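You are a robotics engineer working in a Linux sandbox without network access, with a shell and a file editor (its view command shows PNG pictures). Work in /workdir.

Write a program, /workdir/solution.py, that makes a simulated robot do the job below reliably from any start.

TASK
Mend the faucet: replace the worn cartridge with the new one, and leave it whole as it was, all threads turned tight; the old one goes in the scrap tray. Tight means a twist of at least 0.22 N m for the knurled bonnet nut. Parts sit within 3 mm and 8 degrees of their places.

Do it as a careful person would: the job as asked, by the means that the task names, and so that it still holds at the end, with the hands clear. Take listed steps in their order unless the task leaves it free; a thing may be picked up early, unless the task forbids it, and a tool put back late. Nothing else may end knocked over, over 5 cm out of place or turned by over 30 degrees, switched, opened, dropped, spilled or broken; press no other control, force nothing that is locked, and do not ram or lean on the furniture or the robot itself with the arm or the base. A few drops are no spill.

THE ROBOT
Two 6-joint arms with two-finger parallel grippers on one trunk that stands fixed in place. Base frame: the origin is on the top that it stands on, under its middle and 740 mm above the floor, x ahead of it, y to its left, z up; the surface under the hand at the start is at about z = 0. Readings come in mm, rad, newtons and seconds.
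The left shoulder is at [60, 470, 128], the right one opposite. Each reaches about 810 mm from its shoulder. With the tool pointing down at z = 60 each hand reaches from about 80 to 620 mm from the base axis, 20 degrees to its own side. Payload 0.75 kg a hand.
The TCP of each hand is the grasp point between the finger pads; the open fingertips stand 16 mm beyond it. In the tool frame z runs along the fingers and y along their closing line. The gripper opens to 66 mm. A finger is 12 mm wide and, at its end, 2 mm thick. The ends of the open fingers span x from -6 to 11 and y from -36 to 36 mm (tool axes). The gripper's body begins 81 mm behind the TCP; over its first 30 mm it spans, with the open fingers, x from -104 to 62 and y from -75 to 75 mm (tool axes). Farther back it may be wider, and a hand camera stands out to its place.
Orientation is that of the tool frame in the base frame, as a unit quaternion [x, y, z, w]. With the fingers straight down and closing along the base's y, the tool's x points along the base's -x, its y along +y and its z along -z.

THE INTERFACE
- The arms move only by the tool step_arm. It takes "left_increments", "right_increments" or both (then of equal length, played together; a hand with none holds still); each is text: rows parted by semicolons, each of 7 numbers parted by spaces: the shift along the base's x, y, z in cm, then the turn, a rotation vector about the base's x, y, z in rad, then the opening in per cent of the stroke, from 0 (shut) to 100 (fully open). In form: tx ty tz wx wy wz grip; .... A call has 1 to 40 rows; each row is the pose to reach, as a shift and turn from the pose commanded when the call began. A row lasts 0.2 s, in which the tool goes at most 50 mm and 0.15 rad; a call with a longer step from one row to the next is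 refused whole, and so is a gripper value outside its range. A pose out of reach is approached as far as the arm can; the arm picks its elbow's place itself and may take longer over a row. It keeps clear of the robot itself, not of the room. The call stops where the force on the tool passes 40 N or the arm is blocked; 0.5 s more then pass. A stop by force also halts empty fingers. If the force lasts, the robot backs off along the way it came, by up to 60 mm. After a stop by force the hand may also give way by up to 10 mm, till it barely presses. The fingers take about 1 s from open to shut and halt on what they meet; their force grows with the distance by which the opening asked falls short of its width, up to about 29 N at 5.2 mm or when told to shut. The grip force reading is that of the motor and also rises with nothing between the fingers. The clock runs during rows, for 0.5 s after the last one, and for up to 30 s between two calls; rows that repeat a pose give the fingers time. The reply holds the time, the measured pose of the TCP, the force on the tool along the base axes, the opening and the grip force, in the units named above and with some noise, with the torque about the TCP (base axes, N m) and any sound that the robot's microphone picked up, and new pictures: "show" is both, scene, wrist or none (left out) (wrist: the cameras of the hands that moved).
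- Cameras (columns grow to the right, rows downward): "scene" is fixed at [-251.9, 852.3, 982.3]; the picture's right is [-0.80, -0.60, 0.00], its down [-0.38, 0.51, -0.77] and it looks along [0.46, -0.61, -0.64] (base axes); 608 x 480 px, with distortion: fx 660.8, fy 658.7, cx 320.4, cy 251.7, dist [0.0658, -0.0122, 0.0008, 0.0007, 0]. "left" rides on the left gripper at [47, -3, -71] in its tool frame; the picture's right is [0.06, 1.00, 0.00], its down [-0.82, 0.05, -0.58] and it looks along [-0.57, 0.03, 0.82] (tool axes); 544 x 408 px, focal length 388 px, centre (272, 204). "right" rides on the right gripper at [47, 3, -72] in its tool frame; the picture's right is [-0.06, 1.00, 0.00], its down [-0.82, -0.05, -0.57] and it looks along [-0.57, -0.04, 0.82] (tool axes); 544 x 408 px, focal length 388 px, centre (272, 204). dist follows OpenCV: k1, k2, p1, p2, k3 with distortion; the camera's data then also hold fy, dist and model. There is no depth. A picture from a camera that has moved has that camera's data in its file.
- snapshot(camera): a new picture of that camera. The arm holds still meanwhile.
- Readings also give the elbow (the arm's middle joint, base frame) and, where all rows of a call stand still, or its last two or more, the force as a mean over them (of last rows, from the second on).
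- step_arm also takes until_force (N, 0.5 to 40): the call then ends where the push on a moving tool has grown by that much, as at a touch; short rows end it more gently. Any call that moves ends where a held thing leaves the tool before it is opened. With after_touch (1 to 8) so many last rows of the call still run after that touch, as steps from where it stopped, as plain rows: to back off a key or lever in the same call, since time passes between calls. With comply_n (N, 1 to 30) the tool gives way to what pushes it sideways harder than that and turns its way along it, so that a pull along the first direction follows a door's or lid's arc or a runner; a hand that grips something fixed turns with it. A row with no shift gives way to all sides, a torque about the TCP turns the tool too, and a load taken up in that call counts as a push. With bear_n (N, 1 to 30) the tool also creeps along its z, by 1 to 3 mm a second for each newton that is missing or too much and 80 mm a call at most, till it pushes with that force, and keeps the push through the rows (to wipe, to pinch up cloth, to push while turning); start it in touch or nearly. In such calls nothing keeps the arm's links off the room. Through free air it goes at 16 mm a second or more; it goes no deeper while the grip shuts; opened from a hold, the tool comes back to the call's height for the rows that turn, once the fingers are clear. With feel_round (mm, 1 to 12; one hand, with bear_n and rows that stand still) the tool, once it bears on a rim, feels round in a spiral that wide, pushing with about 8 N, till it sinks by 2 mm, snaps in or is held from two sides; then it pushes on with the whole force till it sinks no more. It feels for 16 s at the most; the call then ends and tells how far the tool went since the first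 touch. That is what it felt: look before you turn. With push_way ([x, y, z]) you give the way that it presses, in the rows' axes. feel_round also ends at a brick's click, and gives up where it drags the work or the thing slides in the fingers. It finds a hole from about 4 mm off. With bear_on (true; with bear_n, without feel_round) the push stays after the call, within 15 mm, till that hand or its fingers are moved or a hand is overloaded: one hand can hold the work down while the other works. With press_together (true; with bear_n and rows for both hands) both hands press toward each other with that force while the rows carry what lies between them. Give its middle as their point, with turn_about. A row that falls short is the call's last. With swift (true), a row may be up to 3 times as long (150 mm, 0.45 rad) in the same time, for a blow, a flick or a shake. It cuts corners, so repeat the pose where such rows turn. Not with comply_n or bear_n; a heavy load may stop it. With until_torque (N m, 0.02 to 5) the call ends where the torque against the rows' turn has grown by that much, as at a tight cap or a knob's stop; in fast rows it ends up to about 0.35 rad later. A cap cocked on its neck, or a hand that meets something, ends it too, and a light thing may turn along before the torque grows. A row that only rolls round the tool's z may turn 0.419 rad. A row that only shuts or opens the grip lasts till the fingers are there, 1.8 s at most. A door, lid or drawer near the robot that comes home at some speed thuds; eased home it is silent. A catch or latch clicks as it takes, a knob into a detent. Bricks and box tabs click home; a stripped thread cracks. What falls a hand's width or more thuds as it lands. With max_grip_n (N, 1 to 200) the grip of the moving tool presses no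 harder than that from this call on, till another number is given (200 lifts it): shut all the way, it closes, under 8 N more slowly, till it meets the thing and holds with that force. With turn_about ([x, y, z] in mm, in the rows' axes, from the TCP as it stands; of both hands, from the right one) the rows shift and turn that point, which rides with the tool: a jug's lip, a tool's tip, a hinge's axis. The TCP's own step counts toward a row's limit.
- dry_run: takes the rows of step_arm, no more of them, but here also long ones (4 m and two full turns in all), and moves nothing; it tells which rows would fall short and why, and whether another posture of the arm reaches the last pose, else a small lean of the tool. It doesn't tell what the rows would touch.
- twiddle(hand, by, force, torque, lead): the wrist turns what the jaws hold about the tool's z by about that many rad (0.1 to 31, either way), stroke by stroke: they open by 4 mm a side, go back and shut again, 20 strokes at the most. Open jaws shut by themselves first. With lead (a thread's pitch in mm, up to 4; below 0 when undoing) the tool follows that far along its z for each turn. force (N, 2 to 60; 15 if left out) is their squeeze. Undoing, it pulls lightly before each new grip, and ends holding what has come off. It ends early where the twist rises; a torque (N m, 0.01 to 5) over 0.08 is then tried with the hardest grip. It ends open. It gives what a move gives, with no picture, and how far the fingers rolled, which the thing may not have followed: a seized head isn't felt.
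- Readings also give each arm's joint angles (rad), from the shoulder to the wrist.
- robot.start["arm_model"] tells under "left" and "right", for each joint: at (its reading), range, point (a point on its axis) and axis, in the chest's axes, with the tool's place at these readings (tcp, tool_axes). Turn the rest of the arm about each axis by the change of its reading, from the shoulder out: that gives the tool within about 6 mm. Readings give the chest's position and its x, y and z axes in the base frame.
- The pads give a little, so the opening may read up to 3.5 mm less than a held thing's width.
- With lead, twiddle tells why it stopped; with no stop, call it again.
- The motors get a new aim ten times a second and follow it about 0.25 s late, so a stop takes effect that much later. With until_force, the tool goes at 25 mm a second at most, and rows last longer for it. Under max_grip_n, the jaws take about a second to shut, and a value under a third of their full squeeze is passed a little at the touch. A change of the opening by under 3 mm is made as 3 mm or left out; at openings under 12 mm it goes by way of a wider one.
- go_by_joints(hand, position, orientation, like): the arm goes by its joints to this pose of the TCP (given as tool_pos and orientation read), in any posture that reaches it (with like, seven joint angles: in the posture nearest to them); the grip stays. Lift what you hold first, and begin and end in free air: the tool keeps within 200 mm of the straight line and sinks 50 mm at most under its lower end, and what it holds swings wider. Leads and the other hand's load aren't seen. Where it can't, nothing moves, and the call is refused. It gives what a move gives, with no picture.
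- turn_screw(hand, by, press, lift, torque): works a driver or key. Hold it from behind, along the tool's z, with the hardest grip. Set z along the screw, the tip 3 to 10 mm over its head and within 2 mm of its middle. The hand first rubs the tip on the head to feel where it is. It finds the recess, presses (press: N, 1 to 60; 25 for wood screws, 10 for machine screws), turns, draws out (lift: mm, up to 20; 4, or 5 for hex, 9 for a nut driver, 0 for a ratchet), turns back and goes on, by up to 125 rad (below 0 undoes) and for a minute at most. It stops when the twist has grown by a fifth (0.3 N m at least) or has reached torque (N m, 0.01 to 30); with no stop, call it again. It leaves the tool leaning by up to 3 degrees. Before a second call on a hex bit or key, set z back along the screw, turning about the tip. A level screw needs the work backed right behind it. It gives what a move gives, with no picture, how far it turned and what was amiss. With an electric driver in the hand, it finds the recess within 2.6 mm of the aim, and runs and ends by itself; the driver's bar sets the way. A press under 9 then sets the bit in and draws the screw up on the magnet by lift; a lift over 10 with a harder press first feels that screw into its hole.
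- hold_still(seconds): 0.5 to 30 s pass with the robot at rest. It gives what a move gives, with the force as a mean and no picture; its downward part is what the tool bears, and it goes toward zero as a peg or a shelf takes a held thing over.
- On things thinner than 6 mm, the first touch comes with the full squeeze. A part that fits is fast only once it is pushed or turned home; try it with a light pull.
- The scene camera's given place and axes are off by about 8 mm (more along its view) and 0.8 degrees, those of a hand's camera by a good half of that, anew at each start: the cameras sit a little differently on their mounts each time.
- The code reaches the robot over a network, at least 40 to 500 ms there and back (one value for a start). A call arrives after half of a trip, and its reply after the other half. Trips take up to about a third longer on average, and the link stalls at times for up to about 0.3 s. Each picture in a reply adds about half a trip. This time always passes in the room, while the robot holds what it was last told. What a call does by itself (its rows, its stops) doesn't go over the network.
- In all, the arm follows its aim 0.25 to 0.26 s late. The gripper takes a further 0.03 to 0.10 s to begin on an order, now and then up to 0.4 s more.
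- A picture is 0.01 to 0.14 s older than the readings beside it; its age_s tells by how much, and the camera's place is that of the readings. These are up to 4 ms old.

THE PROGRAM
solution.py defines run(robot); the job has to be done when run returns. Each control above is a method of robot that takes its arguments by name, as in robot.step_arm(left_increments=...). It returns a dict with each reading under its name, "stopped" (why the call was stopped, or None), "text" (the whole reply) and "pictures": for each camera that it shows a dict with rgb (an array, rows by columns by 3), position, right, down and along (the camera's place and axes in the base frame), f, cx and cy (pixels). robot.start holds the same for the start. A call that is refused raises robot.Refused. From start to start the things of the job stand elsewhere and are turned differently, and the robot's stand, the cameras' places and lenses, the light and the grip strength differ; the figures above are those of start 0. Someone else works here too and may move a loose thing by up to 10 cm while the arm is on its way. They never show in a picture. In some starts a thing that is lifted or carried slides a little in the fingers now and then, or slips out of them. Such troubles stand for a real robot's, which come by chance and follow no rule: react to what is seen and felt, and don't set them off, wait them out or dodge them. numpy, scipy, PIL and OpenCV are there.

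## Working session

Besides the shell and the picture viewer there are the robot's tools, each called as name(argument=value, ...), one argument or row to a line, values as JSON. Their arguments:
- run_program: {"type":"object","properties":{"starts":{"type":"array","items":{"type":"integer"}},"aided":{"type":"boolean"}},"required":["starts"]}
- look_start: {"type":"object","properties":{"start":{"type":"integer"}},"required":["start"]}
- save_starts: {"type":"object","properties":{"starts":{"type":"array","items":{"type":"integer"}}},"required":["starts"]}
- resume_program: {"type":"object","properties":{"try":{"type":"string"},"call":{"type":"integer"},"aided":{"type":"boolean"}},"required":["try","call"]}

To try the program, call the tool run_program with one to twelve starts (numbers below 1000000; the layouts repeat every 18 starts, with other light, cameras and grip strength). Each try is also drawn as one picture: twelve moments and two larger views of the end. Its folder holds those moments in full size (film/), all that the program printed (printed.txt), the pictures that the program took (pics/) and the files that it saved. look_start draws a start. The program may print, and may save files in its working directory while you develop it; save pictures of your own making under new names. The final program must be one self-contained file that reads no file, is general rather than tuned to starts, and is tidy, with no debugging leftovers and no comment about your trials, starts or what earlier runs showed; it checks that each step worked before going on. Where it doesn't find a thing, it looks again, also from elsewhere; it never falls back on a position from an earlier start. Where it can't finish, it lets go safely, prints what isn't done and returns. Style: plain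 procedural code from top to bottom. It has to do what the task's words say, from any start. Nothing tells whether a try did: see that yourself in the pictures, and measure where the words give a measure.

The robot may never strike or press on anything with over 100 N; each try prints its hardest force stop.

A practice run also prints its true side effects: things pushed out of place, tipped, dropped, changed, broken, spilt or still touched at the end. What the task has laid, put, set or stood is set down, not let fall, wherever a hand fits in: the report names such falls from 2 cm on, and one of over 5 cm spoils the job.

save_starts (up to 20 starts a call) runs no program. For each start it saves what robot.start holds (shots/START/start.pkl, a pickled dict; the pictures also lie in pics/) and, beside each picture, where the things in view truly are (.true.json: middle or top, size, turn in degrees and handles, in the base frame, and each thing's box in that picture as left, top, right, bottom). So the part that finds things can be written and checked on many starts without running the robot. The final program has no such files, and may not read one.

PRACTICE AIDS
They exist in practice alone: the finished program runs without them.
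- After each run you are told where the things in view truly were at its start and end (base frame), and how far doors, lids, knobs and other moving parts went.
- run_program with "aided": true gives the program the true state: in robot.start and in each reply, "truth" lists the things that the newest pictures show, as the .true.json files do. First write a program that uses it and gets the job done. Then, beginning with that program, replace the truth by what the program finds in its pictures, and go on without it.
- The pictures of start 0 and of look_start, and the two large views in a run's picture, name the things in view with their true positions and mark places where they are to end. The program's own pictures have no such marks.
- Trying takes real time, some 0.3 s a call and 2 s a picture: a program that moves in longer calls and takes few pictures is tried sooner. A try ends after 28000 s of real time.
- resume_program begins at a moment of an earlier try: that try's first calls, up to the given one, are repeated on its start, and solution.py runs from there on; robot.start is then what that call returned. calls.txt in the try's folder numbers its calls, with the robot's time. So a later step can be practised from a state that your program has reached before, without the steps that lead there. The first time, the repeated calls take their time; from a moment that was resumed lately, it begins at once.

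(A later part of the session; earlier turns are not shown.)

```bash
cd /workdir; cat dev/off.py dev/sub.py; ls runs/057_start5032 | head -20; ls runs/057_start5032/pics | head -150 | tr '\n' ' '; grep -n '^\*\*' runs/057_start5032/trace.txt
```

```text
# offline access to the program's functions and logs
import glob, pickle, sys
exec(''.join(open(f).read() for f in sorted(glob.glob('/workdir/src/*.py'))))
np.set_printoptions(precision=2, suppress=True, linewidth=170)
def fmt(T): return f"{T[:3,3].round(1)} yaw {heading(T):.1f} lean {np.degrees(T[:2,2]).round(1)}"
def load(run):
    d=pickle.load(open(f'/workdir/runs/{run}/log.pkl','rb'))
    state.clear(); state.update(d['state'])
    for v in d['log']: v['rgb']=cv2.GaussianBlur(v['raw'].astype(np.float32),(0,0),0.8); v.pop('open',None)
    return d['log']
def overlay(view,items,s=1.0,reach=3,mask=False,gamma=0.8,crop=None):
    im=(255*(view['raw']/255.)**gamma).astype(np.uint8)
    if mask: im[open_area(view)==0]//=2
    im=cv2.resize(im,None,fx=s,fy=s,interpolation=cv2.INTER_CUBIC)
    def pt(p,col,r=1): 
        if np.abs(p).max()<5000: cv2.circle(im,tuple(int(x*16) for x in (p+.5)*s-.5),int(r*16),col,-1,cv2.LINE_AA,4)
    for shape,T in items:
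        o,d=shape(inverse(T)[:3,3])
        for p in project(view,T,o[:,:3]): pt(p,(255,0,255),0.8)
        for p,_,_ in d: pt(project(view,T,p),(255,255,0),1.5)
        if reach:
            m=measure(view,T,shape,reach)
            for p,e in zip(m[1],misfit(view,T,m)): pt(p,(0,255,0) if abs(e)<1.2 else (255,128,0),0.8)
    if crop: im=im[int(crop[1]*s):int(crop[3]*s),int(crop[0]*s):int(crop[2]*s)]
    return im
def tile(ims,cols,out='/workdir/pics/v.png',labels=None):
    ims=[np.ascontiguousarray(i[::-1,::-1]) for i in ims]
    h=max(i.shape[0] for i in ims);w=max(i.shape[1] for i in ims)
    M=np.zeros((h*((len(ims)+cols-1)//cols),w*cols,3),np.uint8)
    for k,i in enumerate(ims):
        if labels: cv2.putText(i,str(labels[k]),(4,14),cv2.FONT_HERSHEY_SIMPLEX,0.45,(255,255,0),1,cv2.LINE_AA)
        M[(k//cols)*h:(k//cols)*h+i.shape[0],(k%cols)*w:(k%cols)*w+i.shape[1]]=i
    cv2.imwrite(out,M[:,:,::-1])
def plot(panels,cols,w=300,h=240,out='/workdir/pics/v.png'):
    cols_=[(0,0,0),(220,0,0),(0,120,0),(0,0,220),(200,120,0),(150,0,150)]
    M=np.full((h*((len(panels)+cols-1)//cols),w*cols,3),255,np.uint8)
    for k,p in enumerate(panels):
        title,curves=p[0],[np.c_[np.arange(len(c)),c] if np.ndim(c)==1 else np.array(c) for c in p[1:]]
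        a=np.vstack(curves);lo,hi=a.min(0),a.max(0)+1e-9
        o=np.array([(k%cols)*w,(k//cols)*h])
        f=lambda c:(o+[8,h-10]+(c-lo)/(hi-lo)*[w-16,-(h-34)]).astype(np.int32)
        if lo[1]<0<hi[1]: cv2.polylines(M,[f(np.array([[lo[0],0],[hi[0],0]]))],False,(190,190,190))
        for c,col in zip(curves,cols_):
            cv2.polylines(M,[f(c)],False,col,1,cv2.LINE_AA)
            for q in f(c): cv2.circle(M,tuple(int(x) for x in q),2,col,-1)
        cv2.putText(M,f'{title} y {lo[1]:.2f}..{hi[1]:.2f} x {lo[0]:.0f}..{hi[0]:.0f}',tuple(int(x) for x in o+[4,14]),cv2.FONT_HERSHEY_SIMPLEX,0.4,(0,0,0),1,cv2.LINE_AA)
        cv2.rectangle(M,tuple(int(x) for x in o),tuple(int(x) for x in o+[w,h]),(120,120,120))
    cv2.imwrite(out,M[:,:,::-1])
def sub(f,a,b):
    s=open(f).read(); assert s.count(a)==1,(f,a,s.count(a)); open(f,'w').write(s.replace(a,b))
def between(f,a,b,new):
    s=open(f).read(); i=s.index(a); j=s.index(b,i+1) if b else len(s); open(f,'w').write(s[:i]+new+s[j:])
A,B,C,D,E_,F,G=['/workdir/src/'+n for n in 'a_base.py b_vision.py c_parts.py d_calib.py e_find.py f_handle.py g_job.py'.split()]
DBG='/workdir/dev/dbg.py'
EA='/workdir/src/ea_fallen.py'; FA='/workdir/src/fa_recover.py'
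calls.txt
film
film.png
log.pkl
pics
printed.txt
solution.py
trace.txt
000_left.json 000_left.png 000_right.json 000_right.png 000_scene.json 000_scene.png 005_left.json 005_left.png 009_right.json 009_right.png 013_left.json 013_left.png 016_left.json 016_left.png 018_left.json 018_left.png 021_left.json 021_left.png 024_left.json 024_left.png 026_left.json 026_left.png 029_left.json 029_left.png 032_left.json 032_left.png 035_left.json 035_left.png 037_left.json 037_left.png 040_left.json 040_left.png 044_right.json 044_right.png 046_right.json 046_right.png 049_right.json 049_right.png 051_right.json 051_right.png 054_right.json 054_right.png 056_right.json 056_right.png 059_right.json 059_right.png 061_right.json 061_right.png 064_right.json 064_right.png 066_right.json 066_right.png 068_right.json 068_right.png 074_left.json 074_left.png 078_left.json 078_left.png 099_left.json 099_left.png 120_left.json 120_left.png 130_left.json 130_left.png 160_left.json 160_left.png 178_left.json 178_left.png 184_left.json 184_left.png 227_left.json 227_left.png 246_right.json 246_right.png 249_right.json 249_right.png 258_right.json 258_right.png 307_right.json 307_right.png 309_right.json 309_right.png 311_right.json 311_right.png 313_right.json 313_right.png 315_right.json 315_right.png 317_right.json 317_right.png 320_right.json 320_right.png 322_right.json 322_right.png 324_right.json 324_right.png 326_right.json 326_right.png 335_right.json 335_right.png 347_right.json 347_right.png 350_right.json 350_right.png 352_right.json 352_right.png 354_right.json 354_right.png 356_right.json 356_right.png 358_right.json 358_right.png 360_right.json 360_right.png 362_right.json 362_right.png 365_right.json 365_right.png 367_right.json 367_right.png 374_right.json 374_right.png 381_right.json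 381_right.png 387_right.json 387_right.png 389_right.json 389_right.png 392_right.json 392_right.png 395_right.json 395_right.png 397_right.json 397_right.png 399_right.json 399_right.png 401_right.json 401_right.png 403_right.json 403_right.png 406_right.json 406_right.png 408_right.json 408_right.png 410_right.json 410_right.png 412_right.json 412_right.png 415_right.json 415_right.png 35:**   calibrate #24 left [214.7  24.    0. ] yaw -154.7 lean [0. 0.] d=472 [ 0.   0.2 -0.  -1.  -1.5  0.9  0.1  1.  -1.5  2.3 -4.3  0.4 -0.5  0. ]
70:**   calibrate #47 right [210.4  23.7   0. ] yaw -154.9 lean [0. 0.] d=516 [-0.   0.4 -0.5 -0.3 -0.6 -1.7  0.2  1.6 -2.5  2.5  2.4 -0.1  0.1  0. ]
81:** == call 54 put_aside lever
86:**   locate #57 WHOLE [214.7  23.8   0.5] yaw -154.6 l moved [ 0.  -0.2  0.5] tilt 0 looks 1
92:**   fit_upright #61 WHOLE 0.94 moved [ 0.6 -0.4 -0. ]
102:**       #70 creep<pull<draw_out<take_off<remove< heard: pop..
106:**   pull #73 True 7 steps Fz -13..-3 side 4
113:**   check_grip #78 0.81 [ -1.3   0.2 -18.2] yaw -90.7 lean [-0.4  0.3]
129:**   set_down #93 [160. 280.   0.] yaw -92.4 l 5 steps Fz 1..17 side 3
130:** == call 93 put_aside dome cap
136:**   locate #97 OPENED [215.   23.8   0.8] yaw -154.9 l moved [ 0.3 -0.1  0.4] tilt 0 looks 1
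147:**   fit_upright #106 OPENED 0.84 moved [ 0.  -0.6  0.2]
165:**       #123 creep<pull<draw_out<take_off<remove< heard: pop..
171:**   pull #128 True 9 steps Fz -10..-1 side 3
178:**   check_grip #133 0.91 [ -1.2   0.4 -17.6] yaw -83.9 lean [-0.4 -0.3]
191:**   set_down #145 [225. 225.   0.] yaw -140.1 l 4 steps Fz 2..10 side 1
192:** == call 145 put_aside bonnet nut
198:**   locate #149 OPENED [215.   23.7   0.7] yaw -154.7 l moved [ 0.  -0.1 -0.1] tilt 0 looks 1
205:**   fit_upright #154 OPENED 0.79 moved [-1.2  0.1 -0.1]
213:**   turn_nut #161 289 T=-0.11 F=[ 0.5 -1.9  5.4]
221:**   turn_nut #168 577 T=-0.13 F=[ 4.8 -9.5 -1.6]
229:**   turn_nut #175 866 T=-0.13 F=[ 3.3 -8.4  0.3]
236:**   turn_nut #181 1154 T=-0.11 F=[ 3.3 -8.   0.5]
242:**   pull #186 True 5 steps Fz -6..-4 side 5
250:**   check_grip #192 0.97 [  2.8   0.2 -18.3] yaw -71.9 lean [0.4 0.6]
265:**   set_down #206 [ 75. 195.   0.] yaw -160.2 l 4 steps Fz 2..16 side 5
266:** == call 206 scrap worn cartridge
272:**   find_scrap_tray #210 [ 314. -257.] looks 1
277:**   locate #213 OPENED [210.7  24.4   1.1] yaw -154.5 l moved [-0.1  1.   0.4] tilt 0 looks 1
287:**   fit_upright #221 OPENED 0.85 moved [ 0.3  0.3 -0.2]
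304:**   pull #237 False 5 steps Fz -16..-2 side 11
317:**   hold_down #249  l t=400.3 p=[274.5  63.5  52.9] yaw=11.8 z=[-23.9 -29.7] F=[-2.2, 9.1, 24.4] T=[0.08, 0.19, -0.1] w=0.0 8 steps Fz 2..24 side 9
328:**       #259 creep<pull<draw_out<take_off<remove< stopped in row 3 (right hand): the held thing left the tool;..e held thing left the tool; the commanded pose is now the measured one
329:** Setback: the worn cartridge slipped out of the right hand.
336:**   exact_place #265 [211.  24. 132.] score 0.00 worn cartridge [205.0, 23.0, 128.0] yaw -155.0 tilt 3 z [93.0, 162.0]
355:**   exact_place #277 [ 63. 222.  18.] score 0.00 worn cartridge [205.0, 23.0, 128.0] yaw -155.0 tilt 3 z [93.0, 162.0]
368:**   exact_place #285 [215.  22.  69.] score 0.16 [212.  25.  98.] up 176 low 64 | worn cartridge [205.0, 23.0, 128.0] yaw -155.0 tilt 3 z [93.0, 162.0]
369:**   plan_grip #285 right at [0. 0. 3.] w 35 tilt 59 yline -0.00 x 0.86
385:** Setback: the right hand did not get hold of the worn cartridge.
389:**   exact_place #302 [211.  24. 132.] score 0.00 worn cartridge [205.0, 23.0, 128.0] yaw -155.0 tilt 3 z [93.0, 162.0]
421:**   exact_place #323 [216.  21.  69.] score 0.14 [212.  25.  99.] up 176 low 66 | worn cartridge [205.0, 23.0, 128.0] yaw -155.0 tilt 3 z [93.0, 162.0]
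422:**   plan_grip #323 right at [0. 0. 3.] w 35 tilt 54 yline -0.02 x 0.81
435:**   pull #334 True 1 steps Fz 0..0 side 0
437:**   take_fallen #335  r t=564.2 p=[204.2  21.  189.1] yaw=-143.0 z=[36.4 27.9] u=[208.9  24.5 189.5] F=[-0.4, -1.4, -3.6] T=[0.08, -0.02, 0.04] w=36.1 
440:**   check_grip #336 0.79 [-3.7  1.5 -4.5] yaw 46.7 lean [43.8 -1.7]
441:**   plan_landing #336 [  98. -190.   18.] up 90 tilt 40
444:**       #338 move<travel<set_down<lay_down<recove heard: thud | stopped in row 10 (right hand): the held thing..e held thing left the tool; the commanded pose is now the measured one
445:** Setback: the worn cartridge slipped out of the right hand.
461:**   exact_place #349 [151. -90.  18.] score 0.09 [ 145. -109.   19.] up 90 low 1 | worn cartridge [150.0, -138.0, 17.0] yaw 23.0 tilt 90 z [-8.0, 41.0]
490:**   exact_place #368 [ 155. -138.   18.] score 0.19 [ 155. -137.   18.] up 90 low 0 | worn cartridge [150.0, -138.0, 17.0] yaw 23.0 tilt 90 z [-8.0, 41.0]
491:**   plan_grip #368 right at [ 0.  0. 16.] w 35 tilt 55 yline -0.07 x -0.81
504:**   take_fallen #379  r t=670.0 p=[ 147.4 -124.4   48.7] yaw=112.9 z=[-16.3  44. ] u=[ 140.1 -105.9   41.4] F=[-1.0, -0.6, -4.9] T=[0.09, 0.02, 0.05] w=33.6 
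507:**   check_grip #380 0.65 [  5.2  -0.2 -19.2] yaw -125.1 lean [-32.1   0.4]
508:**   plan_landing #380 [  95. -190.    0.] up 0 tilt 34
514:**   check_grip #384 0.68 [  5.7   0.  -18.8] yaw -124.5 lean [-32.8  -0.1]
525:**   set_down #394 [  95. -190.    0.] yaw 60.0 4 steps Fz 1..8 side 2
547:**   exact_place #411 [  95. -190.   18.] score 0.22 [  97. -191.   35.] up 0 low 2 | worn cartridge [93.0, -193.0, 33.0] yaw 23.0 tilt 0 z [0.0, 66.0]
553:**   find_scrap_tray #415 [ 314. -259.] looks 1
559:**   locate #419 worn cartridge [  96.8 -191.4    0.9] yaw 17.2 moved [ 0.1 -0.3 -1.6] tilt 0 looks 1
565:**   fit_upright #423 worn cartridge 0.82 moved [-0.4 -0.8 -0.4]
580:**   check_grip #436 0.79 [ -1.   -0.2 -55.7] yaw 138.4 lean [0.1 0.1]
594:**   set_down #449 [ 314.2 -258.6    4. ] yaw 172.0 4 steps Fz 2..9 side 1
599:**   find_scrap_tray #452 [ 314. -258.] looks 1
600:** == call 452 fit_cartridge new cartridge
609:**   locate #458 EMPTY [213.7  18.8   1.2] yaw -156.2 l moved [-1.3 -5.9  0. ] tilt 0 looks 1
615:**   locate #462 new cartridge [253.4 334.4   1.9] yaw 6.0 moved [ 1.1 -1.1 -0.5] tilt 0 looks 1
621:**   locate #466 new cartridge [251.8 336.6   2.6] yaw 5.2 moved [-1.6  2.2  0.7] tilt 0 looks 1
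627:**   fit_upright #470 new cartridge 0.80 moved [-0.2 -0.1  0.5]
639:**   check_grip #480 0.78 [ -3.5   0.6 -55.6] yaw -88.1 lean [ 0.6 -0.2]
653:**   feel_in #493 True 4 steps Fz 1..2 side 3 u=[214.6  18.3 110.4]
680:**   feel_in #519 False 26 steps Fz 2..32 side 8 u=[214.9  16.9  82.8]
683:**   check_grip #520 0.77 [ -5.1   0.4 -53.5] yaw -86.8 lean [ 2.5 -0. ]
690:** == call 526 screw_on bonnet nut
694:**   locate #528 OPENED [214.3  18.1   0.7] yaw -156.1 l moved [ 0.6 -0.7 -0.5] tilt 0 looks 1
700:**   locate #532 bonnet nut [ 74.2 196.1   0.9] yaw -160.3 l moved [-0.   1.   0.9] tilt 0 looks 1
707:**   fit_upright #537 bonnet nut 1.00 moved [ 0.5 -0.7  0.2]
725:**   check_grip #553 0.97 [ -0.3   0.3 -17.5] yaw -84.0 lean [0.9 0.3]
743:**   feel_in #570 True 8 steps Fz -0..3 side 4 u=[213.9  17.6 117.5]
748:**   feel_in #574 False 4 steps Fz 2..10 side 4 u=[214.3  18.3 114.3]
752:**   feel_in #577 False 2 steps Fz 10..11 side 1 u=[213.8  18.  114. ]
756:**   feel_in #580 False 2 steps Fz 10..10 side 8 u=[213.1  18.  113.7]
766:**   turn_nut #589 721 T=0.1 F=[ 0.7 -1.1  3.1]
774:**   turn_nut #596 432 T=0.11 F=[ 0.2 -7.   0. ]
784:**   turn_nut #605 143 T=0.1 F=[ 2.5 -7.9  0.2]
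793:**       #613 roll<turn_nut<tighten_nut<screw_on<p stopped in row 21 (left hand): the torque grew by the amount..e grew by the amount asked; the commanded pose is now the measured one
794:**   turn_nut #613 -5 T=-0.57 F=[ 2.4 -4.2  2.7]
801:** == call 619 press_on dome cap
805:**   locate #621 OPENED [212.9  19.1   0.7] yaw -156.8 l moved [-1.5  1.   0. ] tilt 0 looks 1
811:**   locate #625 dome cap [224.7 225.6   0.6] yaw -139.9 l moved [-0.2  0.3  0.6] tilt 0 looks 1
818:**   fit_upright #630 dome cap 0.77 moved [ 0.6 -0.1 -0. ]
829:**   check_grip #639 0.94 [ -1.3   0.4 -19.5] yaw -85.0 lean [-0.4  0. ]
853:**   feel_in #662 True 9 steps Fz 1..6 side 6 u=[212.9  18.9 112.4]
863:**       #671 creep<feel_in<press_on<persist<do_st heard: snap..
864:**   feel_in #671 True 9 steps Fz 6..22 side 4 u=[213.2  18.4 107.7]
870:** == call 676 press_on lever
874:**   locate #678 OPENED [212.9  19.3   0.9] yaw -156.8 l moved [0.1 0.2 0.2] tilt 0 looks 1
880:**   locate #682 lever [160.  279.9  -0.4] yaw -90.7 l moved [-0.4  0.3 -0.4] tilt 0 looks 1
886:**   fit_upright #686 lever 0.99 moved [0. 0. 0.]
897:**   check_grip #695 0.82 [ -1.2   0.3 -19.3] yaw -90.2 lean [-0.3  0.3]
918:**   feel_in #715 True 6 steps Fz 0..1 side 6 u=[213.1  19.1 142.4]
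927:**       #723 creep<feel_in<press_on<persist<do_st heard: snap..
928:**   feel_in #723 True 8 steps Fz 0..13 side 7 u=[213.4  18.1 136.7]
934:** undone -5 snapped True
```

```bash
cd /workdir; cat dev/dbg.py dev/full.py; cat src/c_parts.py
```

```text
# ================= development only
import pickle, time, inspect, traceback
np.set_printoptions(precision=2, suppress=True, linewidth=170)
LOG = []
NCALL = [0]
LAST = ['']
VERBOSE = [False]
TRACE = open('trace.txt', 'a') if __name__ != '__main__' else None
def who(n=4):
    return '<'.join(f.function for f in inspect.stack(0)[2:12] if f.function not in ('wrapper', 'step', 'glide', '<module>', 'run_path', '_run_module_code', '_run_code'))[:n * 12]
def fmt(T): return 'None' if T is None else f"{T[:3,3].round(1)} yaw {heading(T):.1f} lean {np.degrees(T[:2,2]).round(1)}"
def extra():
    known = ('clock', 'left_', 'right_', 'chest', 'left joints', 'right joints', 'pictures')
    return ' | '.join(l[:150] for l in state['reading']['text'].split('\n') if not l.startswith(known))
def line_of(hand, tag=''):
    T = tool_now(hand); r = state['reading']
    u = f" u={held_pose(hand)[:3,3].round(1)}" if state[hand]['holding'] else ''
    return f"{tag} {hand[0]} t={r['clock']} p={T[:3,3].round(1)} yaw={heading(T):.1f} z={np.degrees(T[:2,2]).round(1)}{u} F={r[hand+'_wrist_force']} T={r[hand+'_wrist_torque']} w={r[hand+'_grip_width']} {extra()}"
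def say(hand, tag=''): out(line_of(hand, tag))
def out(text):
    TRACE.write('** ' + str(text) + '\n'); TRACE.flush()
_look = look
def look(hand):
    v = _look(hand)
    LOG.append(dict({k: x for k, x in v.items() if k != 'rgb'}, raw=state['reading']['pictures'][hand]['rgb'], who=who(6), errors=state[hand]['errors'].copy(), mount=state[hand]['mount'].copy(), truth=state['reading'].get('truth'), clock=state['reading']['clock'], call=NCALL[0], grip=state[hand].get('grip'), holding=(state[hand]['holding'] or {}).get('name')))
    TRACE.write(f'   look {len(LOG) - 1} ' + truths('') + '\n')
    return v
_step = step
def step(hand, rows, **o):
    r = _step(hand, rows, **o); NCALL[0] += 1
    TRACE.write(line_of(hand, f'#{NCALL[0]} {who(2)}') + '\n'); TRACE.flush()
    if extra().strip(' |') and extra()[:50] != LAST[0]: out(f'      #{NCALL[0]} {who(3)} {extra()[:60]}..{extra()[-70:] if len(extra()) > 100 else extra()[60:]}')
    LAST[0] = extra()[:50]
    return r
def truths(*names):
    return '; '.join(f"{t['name']} {t['centre']} yaw {t['yaw']} tilt {t['tilt']} z {t['foot_top_z']}" for t in state['reading'].get('truth', []) if 'centre' in t and 'size' in t and any(n in t['name'] for n in names) and 'leaflet' not in t['name'] and 'white' not in t['name'])
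def print(text):
    import builtins
    builtins.print(f'#{NCALL[0]}', text); out(text)
def show_truth(*names): out('    ' + truths(*names))
NAMED = {'lever': LEVER, 'dome cap': CAP, 'bonnet nut': NUT, 'worn cartridge': WORN, 'new cartridge': NEW, 'WHOLE': WHOLE, 'OPENED': OPENED, 'EMPTY': EMPTY}
def name_of(p): return next((k for k, v in NAMED.items() if v is p), None)
def snapshot_state():
    import copy
    st = {k: v for k, v in state.items() if k not in ('robot', 'reading', 'view')}
    for h in HANDS: st[h] = dict(st[h], holding=name_of(st[h]['holding']), shape=None)
    st['stage'] = name_of(st.get('stage'))
    return copy.deepcopy(st)
MARKS = {}
def dump():
    pickle.dump(dict(log=[{k: x for k, x in v.items() if isinstance(k, str)} for v in LOG], state=snapshot_state(), marks=MARKS), open('log.pkl', 'wb'))
def restore(robot, run, call=None):
    d = pickle.load(open(f'/workdir/runs/{run}/log.pkl', 'rb'))
    old = d['state'] if call is None else d['marks'][call]
    state.clear(); state.update(old); state.update(robot=robot, reading=robot.start, snapped=False)
    state['stage'] = NAMED.get(state.get('stage')); state.setdefault('astray', {})
    for h in HANDS: state[h]['holding'] = NAMED.get(state[h].get('holding')); state[h].setdefault('missed', [])
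    for h in HANDS:
        if state[h]['holding']: state[h]['shape'] = state[h]['holding']['shape']; state[h].setdefault('width', state[h]['holding']['width'])
    NCALL[0] = call or 0
def watch(name, describe):
    inner = globals()[name]
    def wrapper(*a, **k):
        n = NCALL[0]
        result = inner(*a, **k)
        text = describe(result, n, *a, **k)
        if text: out(f'  {name} #{NCALL[0]} {text}')
        return result
    globals()[name] = wrapper
FORCES = []
watch('creep', lambda r, n, hand, *a: FORCES.append((NCALL[0], push_force(hand), np.linalg.norm(read(hand, 'wrist_force')[:2]))))
def span(n):
    f = np.array([x[1:] for x in FORCES if x[0] > n] or [(0, 0)])
    return f'{len(f)} steps Fz {f[:,0].min():.0f}..{f[:,0].max():.0f} side {f[:,1].max():.0f}'
watch('calibrate', lambda r, n, hand, f: f"{hand} {fmt(r)} d={bearing(hand, r[:2,3])[1]:.0f} {state[hand]['errors'].round(1)}")
watch('locate', lambda r, n, hand, part, guess, yaw, tilt=0: f"{name_of(part)} {fmt(r)[:-13]} moved {(r - guess)[:3,3].round(1)} tilt {tilt} looks {sum(v['call'] > n for v in LOG)}")
watch('check_grip', lambda r, n, hand: f"{r:.2f} {fmt(pose(turn=(0, 180 - state[hand]['tilt'], 0)) @ state[hand]['grip'])}")
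watch('pull', lambda r, n, *a: f"{r} {span(n)}")
watch('hold_down', lambda r, n, hand: line_of(hand) + span(n))
watch('fit_upright', lambda r, n, v, part, guess, *a: f"{name_of(part)} {r[1]:.2f} moved {(carry(r[0], (0,0,.8*part['height'])) - carry(guess, (0,0,.8*part['height']))).round(1)}" if 'reach_round' in who(3) else '')
watch('feel_in', lambda r, n, hand, *a, **k: f"{r} {span(n)} u={held_pose(hand)[:3,3].round(1)}")
watch('set_down', lambda r, n, hand, place: f"{fmt(place)[:-13]} {span(n)}")
watch('turn_nut', lambda r, n, hand, *a, **k: f"{state['undone']:.0f} T={twist(hand)} F={read(hand, 'wrist_force')}")
watch('find_scrap_tray', lambda r, n, hand: f"{r.round(0)} looks {sum(v['call'] > n for v in LOG)}")
def up_of(T): return f"up {np.degrees(np.arccos(np.clip(T[2,2],-1,1))):.0f}"
KEYS={'lever':'lever','dome cap':'dome','bonnet nut':'bonnet','worn cartridge':'worn','new cartridge':'new cart'}
watch('exact_place', lambda r, n, views, part, middle: f"{middle.round(0)} score {r[0]:.2f} " + ('' if r[1] is None else f"{carry(r[1], middle_of(part)).round(0)} {up_of(r[1])} low {lowest(part, r[1]):.0f} | ") + truths(KEYS[part['name']]))
watch('plan_grip', lambda r, n, hand, part, place: f"{hand} " + ('None' if r is None else f"at {carry(r[0],(2,0,8)).round(0)} w {r[1]:.0f} tilt {slant(place @ r[0]):.0f} yline {(place @ r[0])[2,1]:.2f} x {(place @ r[0])[2,0]:.2f}"))
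watch('plan_landing', lambda r, n, hand, spots: f"{r[:3,3].round(0)} {up_of(r)} tilt {slant(r @ inverse(state[hand]['grip'])):.0f}")
watch('take_fallen', lambda r, n, hand, part, *a: line_of(hand))
_do_step = do_step
def do_step(action, hand, part):
    MARKS[NCALL[0]] = snapshot_state()
    out(f"== call {NCALL[0]} {action.__name__} {part['name']}")
    try: return _do_step(action, hand, part)
    finally: dump()
_run = run
def run(robot):
    try:
        _run(robot)
        print(f"undone {state['undone']:.0f} snapped {state['snapped']}")
    finally: dump()
def go_on(robot, run, call, first):
    restore(robot, run, call)
    try:
        for _, *a in STEPS[first:]: do_step(*a)
        for hand in HANDS: park(hand)
    finally: dump()

# ---------------------------------------------------------------- the parts' shapes
# A shape gives, for an eye in the part's frame, the outline and the dots (point, radius, colour).

SLAB = np.array([(-90, 50), (-90, -100), (90, -100), (90, 50)], float)
SLAB_TOP = 36.0
COLLAR_TOP = 117.0
NECK, STEM = (11.3, 36.0, 51.55), (6.2, 51.5, 66.0)        # radius, bottom and top on a cartridge
LEVER_DOTS = np.array([(-4, -5.3, 26.2), (4, -5.3, 26.2)])


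def sight_angles(eye, radius):
    """The direction of the eye from the axis, and half the arc of a cylinder that faces it."""
    return (np.degrees(np.arctan2(eye[1], eye[0])),
            np.degrees(np.arccos(min(1.0, radius / np.hypot(eye[0], eye[1])))))


def far_arc(eye, radius, height, contrast, count):
    facing, half = sight_angles(eye, radius)
    return arc(radius, height, contrast, facing + 180, 360 - 2 * half, count)


def near_arc(eye, radius, height, contrast, count):
    facing, half = sight_angles(eye, radius)
    return arc(radius, height, contrast, facing, 2 * half, int(count * half / 90))


def flanks(eye, radius, bottom, top, contrast, count):
    facing, half = np.radians(sight_angles(eye, radius))
    rising, falling = [(radius * np.cos(a), radius * np.sin(a)) for a in (facing + half, facing - half)]
    count *= half > 0.3
    return np.vstack([segment((*rising, bottom), (*rising, top), contrast, count),
                      segment((*falling, top), (*falling, bottom), contrast, count)])


def lever_shape(eye):
    arm = [segment((x, -24, 25.5), (x, -60, 25.5), ANY, 8) for x in (-10.5, 10.5)]
    dots = [(point, 2.4, colour) for point, colour in zip(LEVER_DOTS, (redness, blueness))]
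    return np.vstack([arc(18.75, 26, ANY)] + arm), dots


def cap_shape(eye):
    """The hole, the outside, and as much of the lower rim as shows through the hole."""
    facing = sight_angles(eye, 0)[0]
    inside = arc(23.6, 0, ANY, facing + 180, 80, 20)
    passing = inside[:, :2] + (eye[:2] - inside[:, :2]) * 27.7 / eye[2]
    return np.vstack([arc(12.57, 27.7, ANY, count=44), inside[np.linalg.norm(passing, axis=1) < 11.3],
                      arc(22.6, 23.2, ANY, facing + 180, 110, 14),
                      near_arc(eye, 25.6, 0, ANY, 20), flanks(eye, 25.6, 1, 13, ANY, 3)]), []


def nut_shape(eye):
    return np.vstack([arc(22.5, 16, ANY), arc(12.35, 16, ANY, count=32), near_arc(eye, 22.7, 0.2, ANY, 20)]), []


def stem_shape(eye):
    """The top of a cartridge, which shows whatever is fitted round it."""
    corners = np.array([(-1, -1), (1, -1), (1, 1), (-1, 1)])
    edges = [unhidden(arc(11.5, NECK[2], ANY, count=36), eye, [STEM])]
    for a, b in zip(corners, np.roll(corners, -1, 0)):
        a, b = 0.9 * a + 0.1 * b, 0.9 * b + 0.1 * a
        facing = (a + b) @ eye[:2] > 40
        for size, height in [(4.16, STEM[2]), (4.45, 52)] if facing else [(4.45, STEM[2])]:
            edges.append(segment((*a * size, height), (*b * size, height), ANY, 6))
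    sides = [np.linalg.det([eye[:2], corner]) for corner in corners]
    for corner in corners[[np.argmin(sides), np.argmax(sides)]] * 4.34:
        edges.append(segment((*corner, STEM[1]), (*corner, STEM[2]), ANY, 5))
    return np.vstack(edges), []


def shoulder_shape(eye, contrast=ANY):
    """As much of a cartridge as stands out of the faucet's bore."""
    rim = [unhidden(far_arc(eye, 17.5, 35.4, contrast, 24), eye, [NECK, STEM]), near_arc(eye, 17.5, 35.4, ANY, 16)]
    dot = unhidden(np.array([(-14.3, 0, 36.2)]), eye, [(12.5, 36, NECK[2])])
    return np.vstack(rim + [stem_shape(eye)[0]]), [(point, 1.8, redness) for point in dot]


def cartridge_shape(eye, contrast=ANY):
    outline, dots = shoulder_shape(eye, contrast)
    return np.vstack([outline, near_arc(eye, 17.5, 0.9, contrast, 24), flanks(eye, 17.4, 3, 33, contrast, 8)]), dots


def blue_cartridge_shape(eye):
    return cartridge_shape(eye, COOLER)


# What is known of each loose part. rings: the circles on it that it is found by (radius, height).
# yaws: the turns that it is tried in. tint: how much warmer than the bench it looks, at least and at most.
# width, hold: the jaws' opening on it and the height at which they hold it. tips: their opening to press on it.
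# seat, entered, mouth, clear: the height of its underside in its seat (for the nut, where its thread
# begins), well entered, at the seat's mouth, and passing over the faucet.
LEVER = dict(name="lever", shape=lever_shape, rings=[(18.75, 26)], yaws=range(0, 360, 15), tint=(-0.7, 0.1),
             height=26, width=41.5, hold=11, tips=16, seat=137, entered=142, mouth=151, clear=162)
CAP = dict(name="dome cap", shape=cap_shape, rings=[(12.6, 27.7), (12.6, 27.7), (22.5, 23)], yaws=[0], tint=(-0.7, 0.1),
           height=28, width=50.4, hold=12, tips=30, seat=107, entered=112, mouth=125, clear=162)
NUT = dict(name="bonnet nut", shape=nut_shape, rings=[(22.5, 16), (12.35, 16)], yaws=[0], tint=(0.1, 2),
           height=16, width=44.9, hold=10.5, seat=113.5, entered=119, mouth=126, clear=162)
WORN = dict(name="worn cartridge", shape=cartridge_shape, rings=[(11.5, 51.5), (17.5, 35.5)], yaws=range(0, 360, 18),
            tint=(-0.4, 0.4), height=66, width=21.6, hold=48, seat=85, entered=110, mouth=117, clear=130)
NEW = dict(WORN, name="new cartridge", shape=blue_cartridge_shape, tint=(-3, -0.5))
PARTS = (LEVER, CAP, NUT, WORN, NEW)
THREAD_PITCH, THREAD = 1.5, 1080.0        # the nut is tight this far down its thread
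STEM_PLAY = 2.0                           # the lever may be turned this far against the stem
SCRAP_TRAY, TRAY_FLOOR = (130, 160), 4.0


def slab_outline(eye, top):
    """The slab's edges that stand clear against the bench, beside a faucet that is top high."""
    edges = [segment((*a, SLAB_TOP), (*b, SLAB_TOP), COOLER, 30)
             for a, b in zip(SLAB, np.roll(SLAB, -1, 0))
             if np.linalg.det([b - a, eye[:2] - a]) > -2 * np.linalg.norm(b - a)]
    outline = unhidden(np.vstack(edges), eye, [(29, SLAB_TOP, top)])
    points, keep = outline[:, :3], np.ones(len(outline), bool)
    for height in [62, 80, 98] + [156] * (top > 156):
        passing = points + (eye - points) * (height - SLAB_TOP) / (eye[2] - SLAB_TOP)
        keep &= (np.abs(passing[:, 0]) > 19) | (passing[:, 1] > 0) | (passing[:, 1] < -124)
    return outline[keep]


def on_slab(eye, shape, seat, top):
    lift = np.array([0, 0, seat])
    outline, dots = shape(eye - lift)
    return (np.vstack([slab_outline(eye, top), outline + np.r_[lift, lift, 0]]),
            [(point + lift, radius, colour) for point, radius, colour in dots])


def whole_faucet(eye):
    return on_slab(eye, lever_shape, LEVER["seat"], 163)


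def faucet_with_stem(eye):
    return on_slab(eye, stem_shape, NEW["seat"], 151)


def empty_faucet(eye):
    rim = unhidden(far_arc(eye, 25.35, 107.4, ANY, 24), eye, [(21, 107, COLLAR_TOP)])
    return np.vstack([slab_outline(eye, COLLAR_TOP), rim, far_arc(eye, 20.05, COLLAR_TOP, WARMER, 32),
                      near_arc(eye, 17.5, COLLAR_TOP, COOLER, 28)]), []


WHOLE = dict(name="faucet", shape=whole_faucet, rings=[(18.75, 163)], yaws=range(-40, 41, 8), height=163)
OPENED = dict(WHOLE, shape=faucet_with_stem, rings=[(11.5, 136.5)], height=151)
EMPTY = dict(WHOLE, shape=empty_faucet, rings=[(20, COLLAR_TOP), (17.5, COLLAR_TOP)], height=COLLAR_TOP)


def fingers(width):
    return lambda eye: (finger_outline(width), [])
```

```bash
cd /workdir; sed -n 326,340p runs/057_start5032/trace.txt | cut -c1-200; sed -n 385,390p runs/057_start5032/trace.txt | cut -c1-200; cat src/e_find.py
```

```text
#258 creep<pull<draw_out<take r t=411.5 p=[210.9  24.5 150.5] yaw=73.4 z=[-0.6 -1.8] u=[209.8  21.1  94.6] F=[2.5, 11.1, -13.2] T=[-0.16, 0.07, -0.05] w=21.6 
#259 creep<pull<draw_out<take r t=413.3 p=[211.7  27.  173. ] yaw=73.4 z=[0.1 0.6] u=[211.3  25.9 117. ] F=[0.7, 0.3, 0.7] T=[0.03, -0.03, -0.02] w=11.1 stopped in row 3 (right hand): the held thing l
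**       #259 creep<pull<draw_out<take_off<remove< stopped in row 3 (right hand): the held thing left the tool;..e held thing left the tool; the commanded pose is now the measured one
** Setback: the worn cartridge slipped out of the right hand.
#260 move<stand_back<clear_ha l t=415.1 p=[311.9 115.1 118. ] yaw=11.5 z=[-25.2 -27.1] F=[0.3, 0.4, -3.5] T=[-0.11, -0.06, -0.02] w=0.0 
#261 move<stand_back<clear_ha l t=418.4 p=[274.4 467.5 285.7] yaw=-1.1 z=[-0.1 -1.7] F=[0.3, -0.2, -3.1] T=[-0.04, -0.06, 0.07] w=0.0 
#262 set_grip<open_hand<stand l t=420.4 p=[274.5 467.9 286.1] yaw=-1.0 z=[ 0.1 -1.6] F=[0.4, -0.4, -2.6] T=[-0.05, -0.02, 0.03] w=65.5 
#263 set_grip<open_hand<clear r t=422.2 p=[211.7  27.  173. ] yaw=73.4 z=[0.1 0.6] F=[0.7, 0.3, 0.9] T=[-0.09, -0.02, 0.03] w=65.9 
#264 move<lift<clear_hands<pe r t=423.6 p=[211.6  27.5 217.5] yaw=73.4 z=[0.6 2.5] F=[-2.8, -11.0, -5.2] T=[0.04, 0.02, -0.01] w=65.9 
#265 set_grip<open_hand<clear r t=424.9 p=[211.7  27.6 217.5] yaw=73.4 z=[0.6 2.6] F=[-3.8, -11.4, -4.3] T=[0.11, -0.02, 0.0] w=65.9 
**   exact_place #265 [211.  24. 132.] score 0.00 worn cartridge [205.0, 23.0, 128.0] yaw -155.0 tilt 3 z [93.0, 162.0]
#266 move<travel<look_at<view r t=426.8 p=[183.2 -45.1 228.6] yaw=73.1 z=[-2.5 -8.7] F=[3.1, 9.2, 2.2] T=[0.07, -0.02, 0.1] w=65.9 
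#267 look<look<look_at<views_ r t=427.8 p=[183.1 -45.2 228.6] yaw=73.1 z=[-2.5 -8.7] F=[3.3, 8.7, 2.7] T=[0.06, -0.04, 0.08] w=65.9 
   look 36 faucet [191.0, 55.0, 59.0] yaw -155.0 tilt 0 z [0.0, 117.0]; new cartridge [246.0, 332.0, 37.0] yaw 6.0 tilt 0 z [4.0, 70.0]; knurled bonnet nut [67.0, 196.0, 8.0] yaw 136.0 tilt 0 z [0.0, 
#268 move<travel<look_at<view r t=429.4 p=[266.9 -93.1 206.8] yaw=60.4 z=[2.6 5. ] F=[3.2, 6.8, 2.3] T=[-0.08, 0.01, -0.08] w=65.9 
** Setback: the right hand did not get hold of the worn cartridge.
#300 set_grip<open_hand<clear r t=487.9 p=[205.8  15.2 125.9] yaw=-119.2 z=[23.6 42.6] F=[-1.2, -1.4, 0.6] T=[0.0, 0.0, -0.02] w=65.7 
#301 move<lift<clear_hands<pe r t=489.9 p=[207.4  15.9 205.3] yaw=-119.5 z=[23.8 42.2] F=[0.0, -0.8, -2.7] T=[0.05, 0.01, 0.02] w=65.7 
#302 set_grip<open_hand<clear r t=491.2 p=[207.2  16.  206. ] yaw=-119.7 z=[24.  42.1] F=[-0.6, 1.1, -2.5] T=[0.08, 0.04, 0.02] w=65.7 
**   exact_place #302 [211.  24. 132.] score 0.00 worn cartridge [205.0, 23.0, 128.0] yaw -155.0 tilt 3 z [93.0, 162.0]
#303 move<travel<look_at<view r t=496.6 p=[186.6 -34.  242.8] yaw=99.1 z=[ 2.8 -3.9] F=[-2.1, -9.1, -4.4] T=[0.06, -0.05, 0.06] w=65.7 


# ---------------------------------------------------------------- finding the other things

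def fit_upright(view, part, guess, reaches=(12, 6, 3)):
    return fit_part(view, part["shape"], guess, raised(guess, 0.8 * part["height"]), (4, 4, 2, 0.4, 0.4, 4), reaches)


def taken(part):
    """Points on the bench that the other loose parts cover, give or take 25 mm."""
    points = [footprint(each, state["places"][each["name"]]) for each in PARTS
              if each is not part and each["name"] in state["places"]]
    return np.vstack(points + [(0, 0)])


def footprint(part, place):
    return carry(place, [(0, -length, 0) for length in ((0, 30, 60, 85) if part is LEVER else (0,))])[:, :2]


def recognise(view, part, guess):
    """The pose of an upright part at or near guess, or None."""
    def support(fitted):
        return fitted[1] * max(in_sight(view, inverse(camera_of(view)) @ fitted[0], part["shape"]), 50)

    best, share = fit_upright(view, part, guess)
    if share < 0.75:
        for place in ring_places(view, part["rings"], guess[:3, 3]):
            if np.linalg.norm(taken(part) - place[:2], axis=1).min() < 20:
                continue
            unmoved_faucet = part not in PARTS and np.linalg.norm(place[:2] - guess[:2, 3]) < 10
            starts = [standing(*place, heading(guess) + yaw) for yaw in ([0] if unmoved_faucet else part["yaws"])]
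            found, agreeing = max((fit_upright(view, part, start, (8, 4, 3)) for start in starts), key=support)
            if agreeing > share:
                best, share = found, agreeing
            if share > 0.75:
                break
    as_expected = np.linalg.norm((best - guess)[:2, 3]) < 6
    if share > (0.5 if as_expected else 0.6) and abs(best[2, 3] - guess[2, 3]) < 8:
        top = carry(best, (0, 0, 0.8 * part["height"]))
        return standing(top[0], top[1], best[2, 3], heading(best))
    return None


def view_pose(hand, target, yaw, tilt, distance, floor):
    """A tool pose for looking at a point from this distance, with the TCP no lower than floor."""
    goal = viewpoint(hand, target, yaw, tilt, distance)
    for _ in range(3):
        goal = within_reach(hand, raised(goal, max(floor - goal[2, 3], 0)))
        goal = pose(target - carry(goal @ state[hand]["mount"], np.array([0, -0.1, 1]) * distance)) @ goal
    return raised(goal, max(floor - goal[2, 3], 0))


def look_at(hand, *wishes):
    travel(hand, view_pose(hand, *wishes))
    state["view"] = look(hand)
    return state["view"]


def locate(hand, part, guess, yaw, tilt=0.0):
    """Find a part from close by, with the hand turned as it will work; look round if it is not there."""
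    around = [(0, 0, 0)] + [carry(standing(0, 0, 0, yaw + turn), (90, 0, 0)) for turn in (180, 90, -90, 0)]
    floor = guess[2, 3] + part["height"] + 30
    for shift, distance in [((0, 0, 0), 150)] + [(shift, 230) for shift in around]:
        top = carry(guess, (0, 0, 0.8 * part["height"]))
        view = look_at(hand, top + shift, yaw, tilt, distance, floor if distance == 150 else max(floor, 185))
        found = recognise(view, part, guess)
        if found is not None and (distance > 150 or np.linalg.norm((found - guess)[:2, 3]) > 20):
            top = carry(found, (0, 0, 0.8 * part["height"]))
            found = recognise(look_at(hand, top, yaw, tilt, 150, floor), part, found)
        if found is not None:
            return found
    if part in PARTS:
        state["astray"][part["name"]] = guess[:3, 3]
    raise Setback(f"the {part['name']} was not found")


def locate_faucet(hand, yaw, tilt):
    before = state[hand]["faucet"]
    found = locate(hand, state["stage"], before, yaw, tilt)
    for each in HANDS:
        state[each]["faucet"] = found @ inverse(before) @ state[each]["faucet"]
    return found


def survey(hand, x, y, swing=0.0):
    """A wide view of the bench round a point."""
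    return look_at(hand, np.array([x, y, 0.0]), bearing(hand, (x, y))[0] + swing, -15, 330, TRAVEL_HEIGHT)


def search_points(hand):
    return [(x, SIDE[hand] * y) for x, y in ((300, 300), (380, 250), (260, 400), (220, 200), (400, 400), (330, 120))]


def spot_new_cartridge(hand):
    """Roughly where the blue cartridge stands."""
    for x, y in search_points(hand):
        view = survey(hand, x, y)
        blues = patches(blueness(view["rgb"]) * open_area(view), 0.3, smallest=300)
        for blue in blues[np.argsort(-blues[:, 2])]:
            guess = standing(*on_level(view, blue[:2], 35)[0, :2], TRAY_FLOOR)
            found = recognise(view, NEW, guess)
            if found is not None:
                return found
    raise Trouble("the new cartridge was not found")


def find_key(hand, place):
    """A cartridge's pose, with the red dot telling the four sides of its stem apart."""
    for swing in (0, 120, -120, 60, -60):
        place = locate(hand, NEW, place, bearing(hand, place[:2, 3])[0] + swing)
        for quarter in (0, 90, 180, 270):
            turned = place @ pose(turn=(0, 0, quarter))
            in_camera = inverse(camera_of(state["view"])) @ turned
            if find_dots(state["view"], in_camera, cartridge_shape(inverse(in_camera)[:3, 3])[1], 5):
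                return turned
    raise Setback("the new cartridge's mark was not found")


def red_area(view):
    """The middle and the sides of the largest red patch in a view, at the height of a tray."""
    red = ((redness(view["rgb"]) > 0.42) & (open_area(view) > 0)).astype(np.uint8)
    red = cv2.morphologyEx(red, cv2.MORPH_OPEN, np.ones((3, 3)))
    count, labels, stats, _ = cv2.connectedComponentsWithStats(cv2.dilate(red, np.ones((15, 15))))
    if count < 2 or stats[1:, cv2.CC_STAT_AREA].max() < 2500:
        return None, None
    pixels = np.argwhere((labels == 1 + stats[1:, cv2.CC_STAT_AREA].argmax()) & (red > 0))[:, ::-1]
    middle, sides, _ = cv2.minAreaRect(on_level(view, pixels, 22)[:, :2].astype(np.float32))
    return np.array(middle), np.sort(sides)


def find_scrap_tray(hand):
    """The middle of the red tray."""
    for point in state["scrap"] + search_points(hand):
        for swing in (0, 0, 40):
            middle, sides = red_area(survey(hand, *point, swing))
            if middle is None:
                break
            if np.abs(sides - SCRAP_TRAY).max() < 25:
                state["scrap"] = [middle]
                return middle
            point = middle
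    raise Trouble("the scrap tray was not found")


def map_bench(hand):
    """Points on the hand's side of the bench, and how far bare wood reaches round each."""
    grid = np.stack(np.meshgrid(np.arange(-80, 500, 5), SIDE[hand] * np.arange(40, 480, 5), [0]), -1)[:, :, 0]
    bare = np.zeros(grid.shape[:2], bool)
    for x, y in ((40, 230), (150, 230), (300, 230)):
        view = survey(hand, x, SIDE[hand] * y)
        pixels = project(view, inverse(camera_of(view)), grid)
        shades = sample(cv2.medianBlur(warmth(view["rgb"]).astype(np.float32), 5), pixels)
        seen = sample(open_area(view), pixels) > 0
        central = np.linalg.norm(grid - (x, SIDE[hand] * y, 0), axis=2) < 100
        wood = state[hand].setdefault("wood", np.median(shades[seen & central]))
        bare |= seen & (np.abs(shades - wood) < 0.22)
    bare = cv2.morphologyEx(bare.astype(np.uint8), cv2.MORPH_CLOSE, np.ones((2, 2)))
    return grid[..., :2].reshape(-1, 2), 5 * cv2.distanceTransform(np.pad(bare, 1), cv2.DIST_L2, 5)[1:-1, 1:-1].ravel()


def bench_room(hand, part):
    """The mapped points, and how far from each it is to anything but this part."""
    points, room = state[hand]["bench"]
    return points, np.minimum(room, np.linalg.norm(points[:, None] - taken(part), axis=2).min(1) - 25)


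def slab_gap(hand, points):
    """How far points are from the slab, seen from above."""
    faucet = state[hand]["faucet"]
    return box_gap((points[..., :2] - faucet[:2, 3]) @ faucet[:2, :2], SLAB.min(0), SLAB.max(0))


def handiness(hand, points):
    """How far points are inside the area where the hand can work freely."""
    faucet = state[hand]["faucet"]
    away = np.linalg.norm(points - shoulder(hand)[:2], axis=1)
    return np.min([away - 170, 500 - away, np.linalg.norm(points, axis=1) - 165, points[:, 0], 400 - points[:, 0],
                   np.linalg.norm(points - faucet[:2, 3], axis=1) - 135, slab_gap(hand, points) - 55,
                   np.linalg.norm(points - carry(faucet, (0, -110, 0))[:2], axis=1) - 105], axis=0)


def easy_heading(hand, point):
    """How the held part is turned at a point when the hand faces away from its shoulder."""
    return bearing(hand, point)[0] + heading(held_pose(hand)) - heading(tool_now(hand))


def free_spot(hand, part):
    """A pose on bare wood with room round it for the part and the open hand."""
    points, room = bench_room(hand, part)
    margin = np.minimum(room - 50, handiness(hand, points))
    for index in np.argsort(np.abs(points[:, 0] - 160) / 4 - np.minimum(margin, 12)):
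        if margin[index] < 0:
            continue
        natural = easy_heading(hand, points[index])
        for swing in (0, 30, -30, 60, -60, 90, -90, 120, -120):
            place = standing(*points[index], 0, natural + swing)
            nearest = [np.linalg.norm(points - point, axis=1).argmin() for point in footprint(part, place)]
            if room[nearest].min() > 28:
                return place
    raise Trouble(f"there is no room to set the {part['name']} down")
```

```bash
cd /workdir; cat src/d_calib.py
```

```text
# ---------------------------------------------------------------- finding the faucet, calibrating

TRAVEL_HEIGHT = 205.0


def lever_guesses(view, height):
    """Poses of a lever standing at this height that would explain a pair of red and blue dots."""
    level = height + LEVER_DOTS[0, 2]
    reds, blues = [patches(colour(view["rgb"]) * open_area(view), 0.22) for colour in (redness, blueness)]
    guesses = []
    for red in on_level(view, reds[reds[:, 2] < 900, :2], level):
        for blue in on_level(view, blues[blues[:, 2] < 900, :2], level):
            gap = blue - red
            if 6.5 < np.linalg.norm(gap) < 9.8:
                yaw = np.degrees(np.arctan2(gap[1], gap[0]))
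                guesses.append(standing(*(red + gap / 2)[:2], height, yaw) @ pose((0, -LEVER_DOTS[0, 1], 0)))
    return guesses


def travel(hand, goal):
    """Go to a pose by a way that passes over the things on the bench."""
    start = tool_now(hand)
    if np.linalg.norm((goal - start)[:2, 3]) > 45 or abs(wrap(heading(goal) - heading(start))) > 45:
        for end in (start, goal):
            if end[2, 3] < TRAVEL_HEIGHT - 8:
                move(hand, within_reach(hand, raised(end, TRAVEL_HEIGHT - end[2, 3])), rest=0)
    move(hand, within_reach(hand, goal))


def parking_pose(hand):
    return pointing(shoulder(hand) + (210, 0, 150), 0)


def park(hand):
    if not state[hand]["parked"]:
        travel(hand, parking_pose(hand))
        state[hand]["parked"] = True


def calibrate_mount(hand, views):
    """Place the camera on its mount by the open fingers, which all these views show alike."""
    arm = state[hand]
    mounts = [inverse(view["tool"]) @ view["given"] for view in views]
    arm["mount"] = pose(np.mean([m[:3, 3] for m in mounts], 0), np.mean([turn_of(m) for m in mounts], 0))
    blend = dict(views[0], rgb=np.max([view["rgb"] for view in views], 0) / 2
                 + np.mean([view["rgb"] for view in views], 0) / 2)
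    sight = blend, fingers(np.mean([view["width"] for view in views]))
    arm["errors"], _ = fit([sight], lambda errors: [inverse(mount(hand, errors))],
                           arm["errors"], ERROR_SPREAD, (40, 20, 8, 3))
    for view in views:
        view.pop("open", None)
    return sight


def spot_faucet(view, near, turns):
    """The whole faucet's pose if this view shows it, for a hand that may not be calibrated. It is sought
    by the lever's dots and then by the lever's round top, about a pose turned by each of the turns."""
    guesses = [raised(lever, -LEVER["seat"]) @ pose(turn=(0, 0, turn))
               for lever in lever_guesses(view, LEVER["seat"])[:6] for turn in (0, -7, 7)]
    guesses += [standing(*place, heading(near) + turn)
                for place in ring_places(view, WHOLE["rings"], near[:3, 3], 70 + 4 * len(turns)) for turn in turns]
    best, most = None, 0.58
    for guess in guesses:
        found, agreeing = fit_part(view, whole_faucet, guess, raised(guess, 163), (8, 8, 10, 3, 3, 6), (30, 16, 8, 3))
        if agreeing > most and slant(found) < 10:
            best, most = found, agreeing
        if most > 0.8:
            break
    return best


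def find_faucet():
    for x, y, yaw in ((220, 240, -60), (280, 160, -70), (170, 160, -50), (200, 260, -20)):
        for hand in HANDS:
            move(hand, pointing((x, SIDE[hand] * y, 290), SIDE[hand] * yaw))
            view = look(hand)
            calibrate_mount(hand, [view])
            faucet = spot_faucet(view, standing(290, 0), range(0, 360, 15))
            park(hand)
            if faucet is not None:
                top = carry(faucet, (0, 0, LEVER["seat"]))
                return standing(top[0], top[1], 0, heading(faucet))
    raise Trouble("the faucet was not found")


def viewpoint(hand, target, yaw, tilt, distance):
    """The tool pose from which the camera has a point in the clear part of its picture."""
    in_tool = carry(state[hand]["mount"], np.array([0, -0.1, 1]) * distance)
    tool = pointing((0, 0, 0), yaw, tilt)
    return pose(np.array(target) - carry(tool, in_tool)) @ tool


def calibrate(hand, faucet):
    """Look at the faucet from several sides, fit the arm's errors and return the faucet's pose."""
    arm = state[hand]
    outward = bearing(hand, faucet[:2, 3])[0]
    views = []
    wishes = [(0, -15, 290), (0, 0, 230), (-90, 0, 220), (-45, 0, 220), (45, 0, 220), (90, 0, 220),
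              (135, 0, 220), (0, 25, 220), (-30, 15, 260), (30, 15, 260), (0, 35, 260), (0, -5, 330)]
    for swing, tilt, distance in wishes:
        for extra in (0, 8, 16):
            goal = viewpoint(hand, carry(faucet, (0, -10, 95)), outward + SIDE[hand] * swing, tilt + extra, distance)
            goal[2, 3] = max(goal[2, 3], 205)
            if route_leeway(hand, [goal]) > 0:
                move(hand, goal)
                views.append(look(hand))
                break
        if len(views) == 8:
            break
    if len(views) < 3:
        raise Trouble(f"the {hand} hand cannot get near the faucet")
    finger_sight = calibrate_mount(hand, views)
    founds = [spot_faucet(view, faucet, (0, -7, 7)) for view in views]
    seen = [None if found is None else inverse(camera_of(view)) @ found for view, found in zip(views, founds)]
    if sum(found is not None for found in seen) < 3:
        raise Setback(f"the {hand} hand does not see the faucet")

    def placed(values):
        return pose((*values[-3:-1], 0)) @ faucet @ pose(turn=(0, 0, values[-1]))

    def frames(values):
        in_cameras = [inverse(camera_of(view, values[:-3])) @ placed(values) for view in views]
        return in_cameras + [inverse(mount(hand, values[:-3]))]

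    def disagreement(values):
        marks = np.vstack([np.c_[SLAB, np.full(4, SLAB_TOP)], (0, 0, 163), (0, 0, 163)])
        gaps = [project(view, frame, marks) - project(view, found, marks)
                for view, found, frame in zip(views, seen, frames(values)) if found is not None]
        return np.r_[np.ravel(gaps) / 2, (values[8:11] - arm["errors"][8:11]) * 2, values / spread]

    spread = np.r_[ERROR_SPREAD, 100, 100, 30]
    values = least_squares(disagreement, np.r_[arm["errors"], 0, 0, 0], loss="soft_l1", x_scale=spread, max_nfev=20).x
    sights = [(view, whole_faucet) for view in views] + [finger_sight]
    values, agreeing = fit(sights, frames, values, spread, (10, 5, 3))
    visible = sum(in_sight(view, frame, whole_faucet) for view, frame in zip(views, frames(values)))
    if sum(agreeing[:-1]) < 0.5 * visible:
        raise Setback(f"the {hand} hand's views of the faucet do not agree")
    arm["errors"] = values[:-3]
    return placed(values)
```

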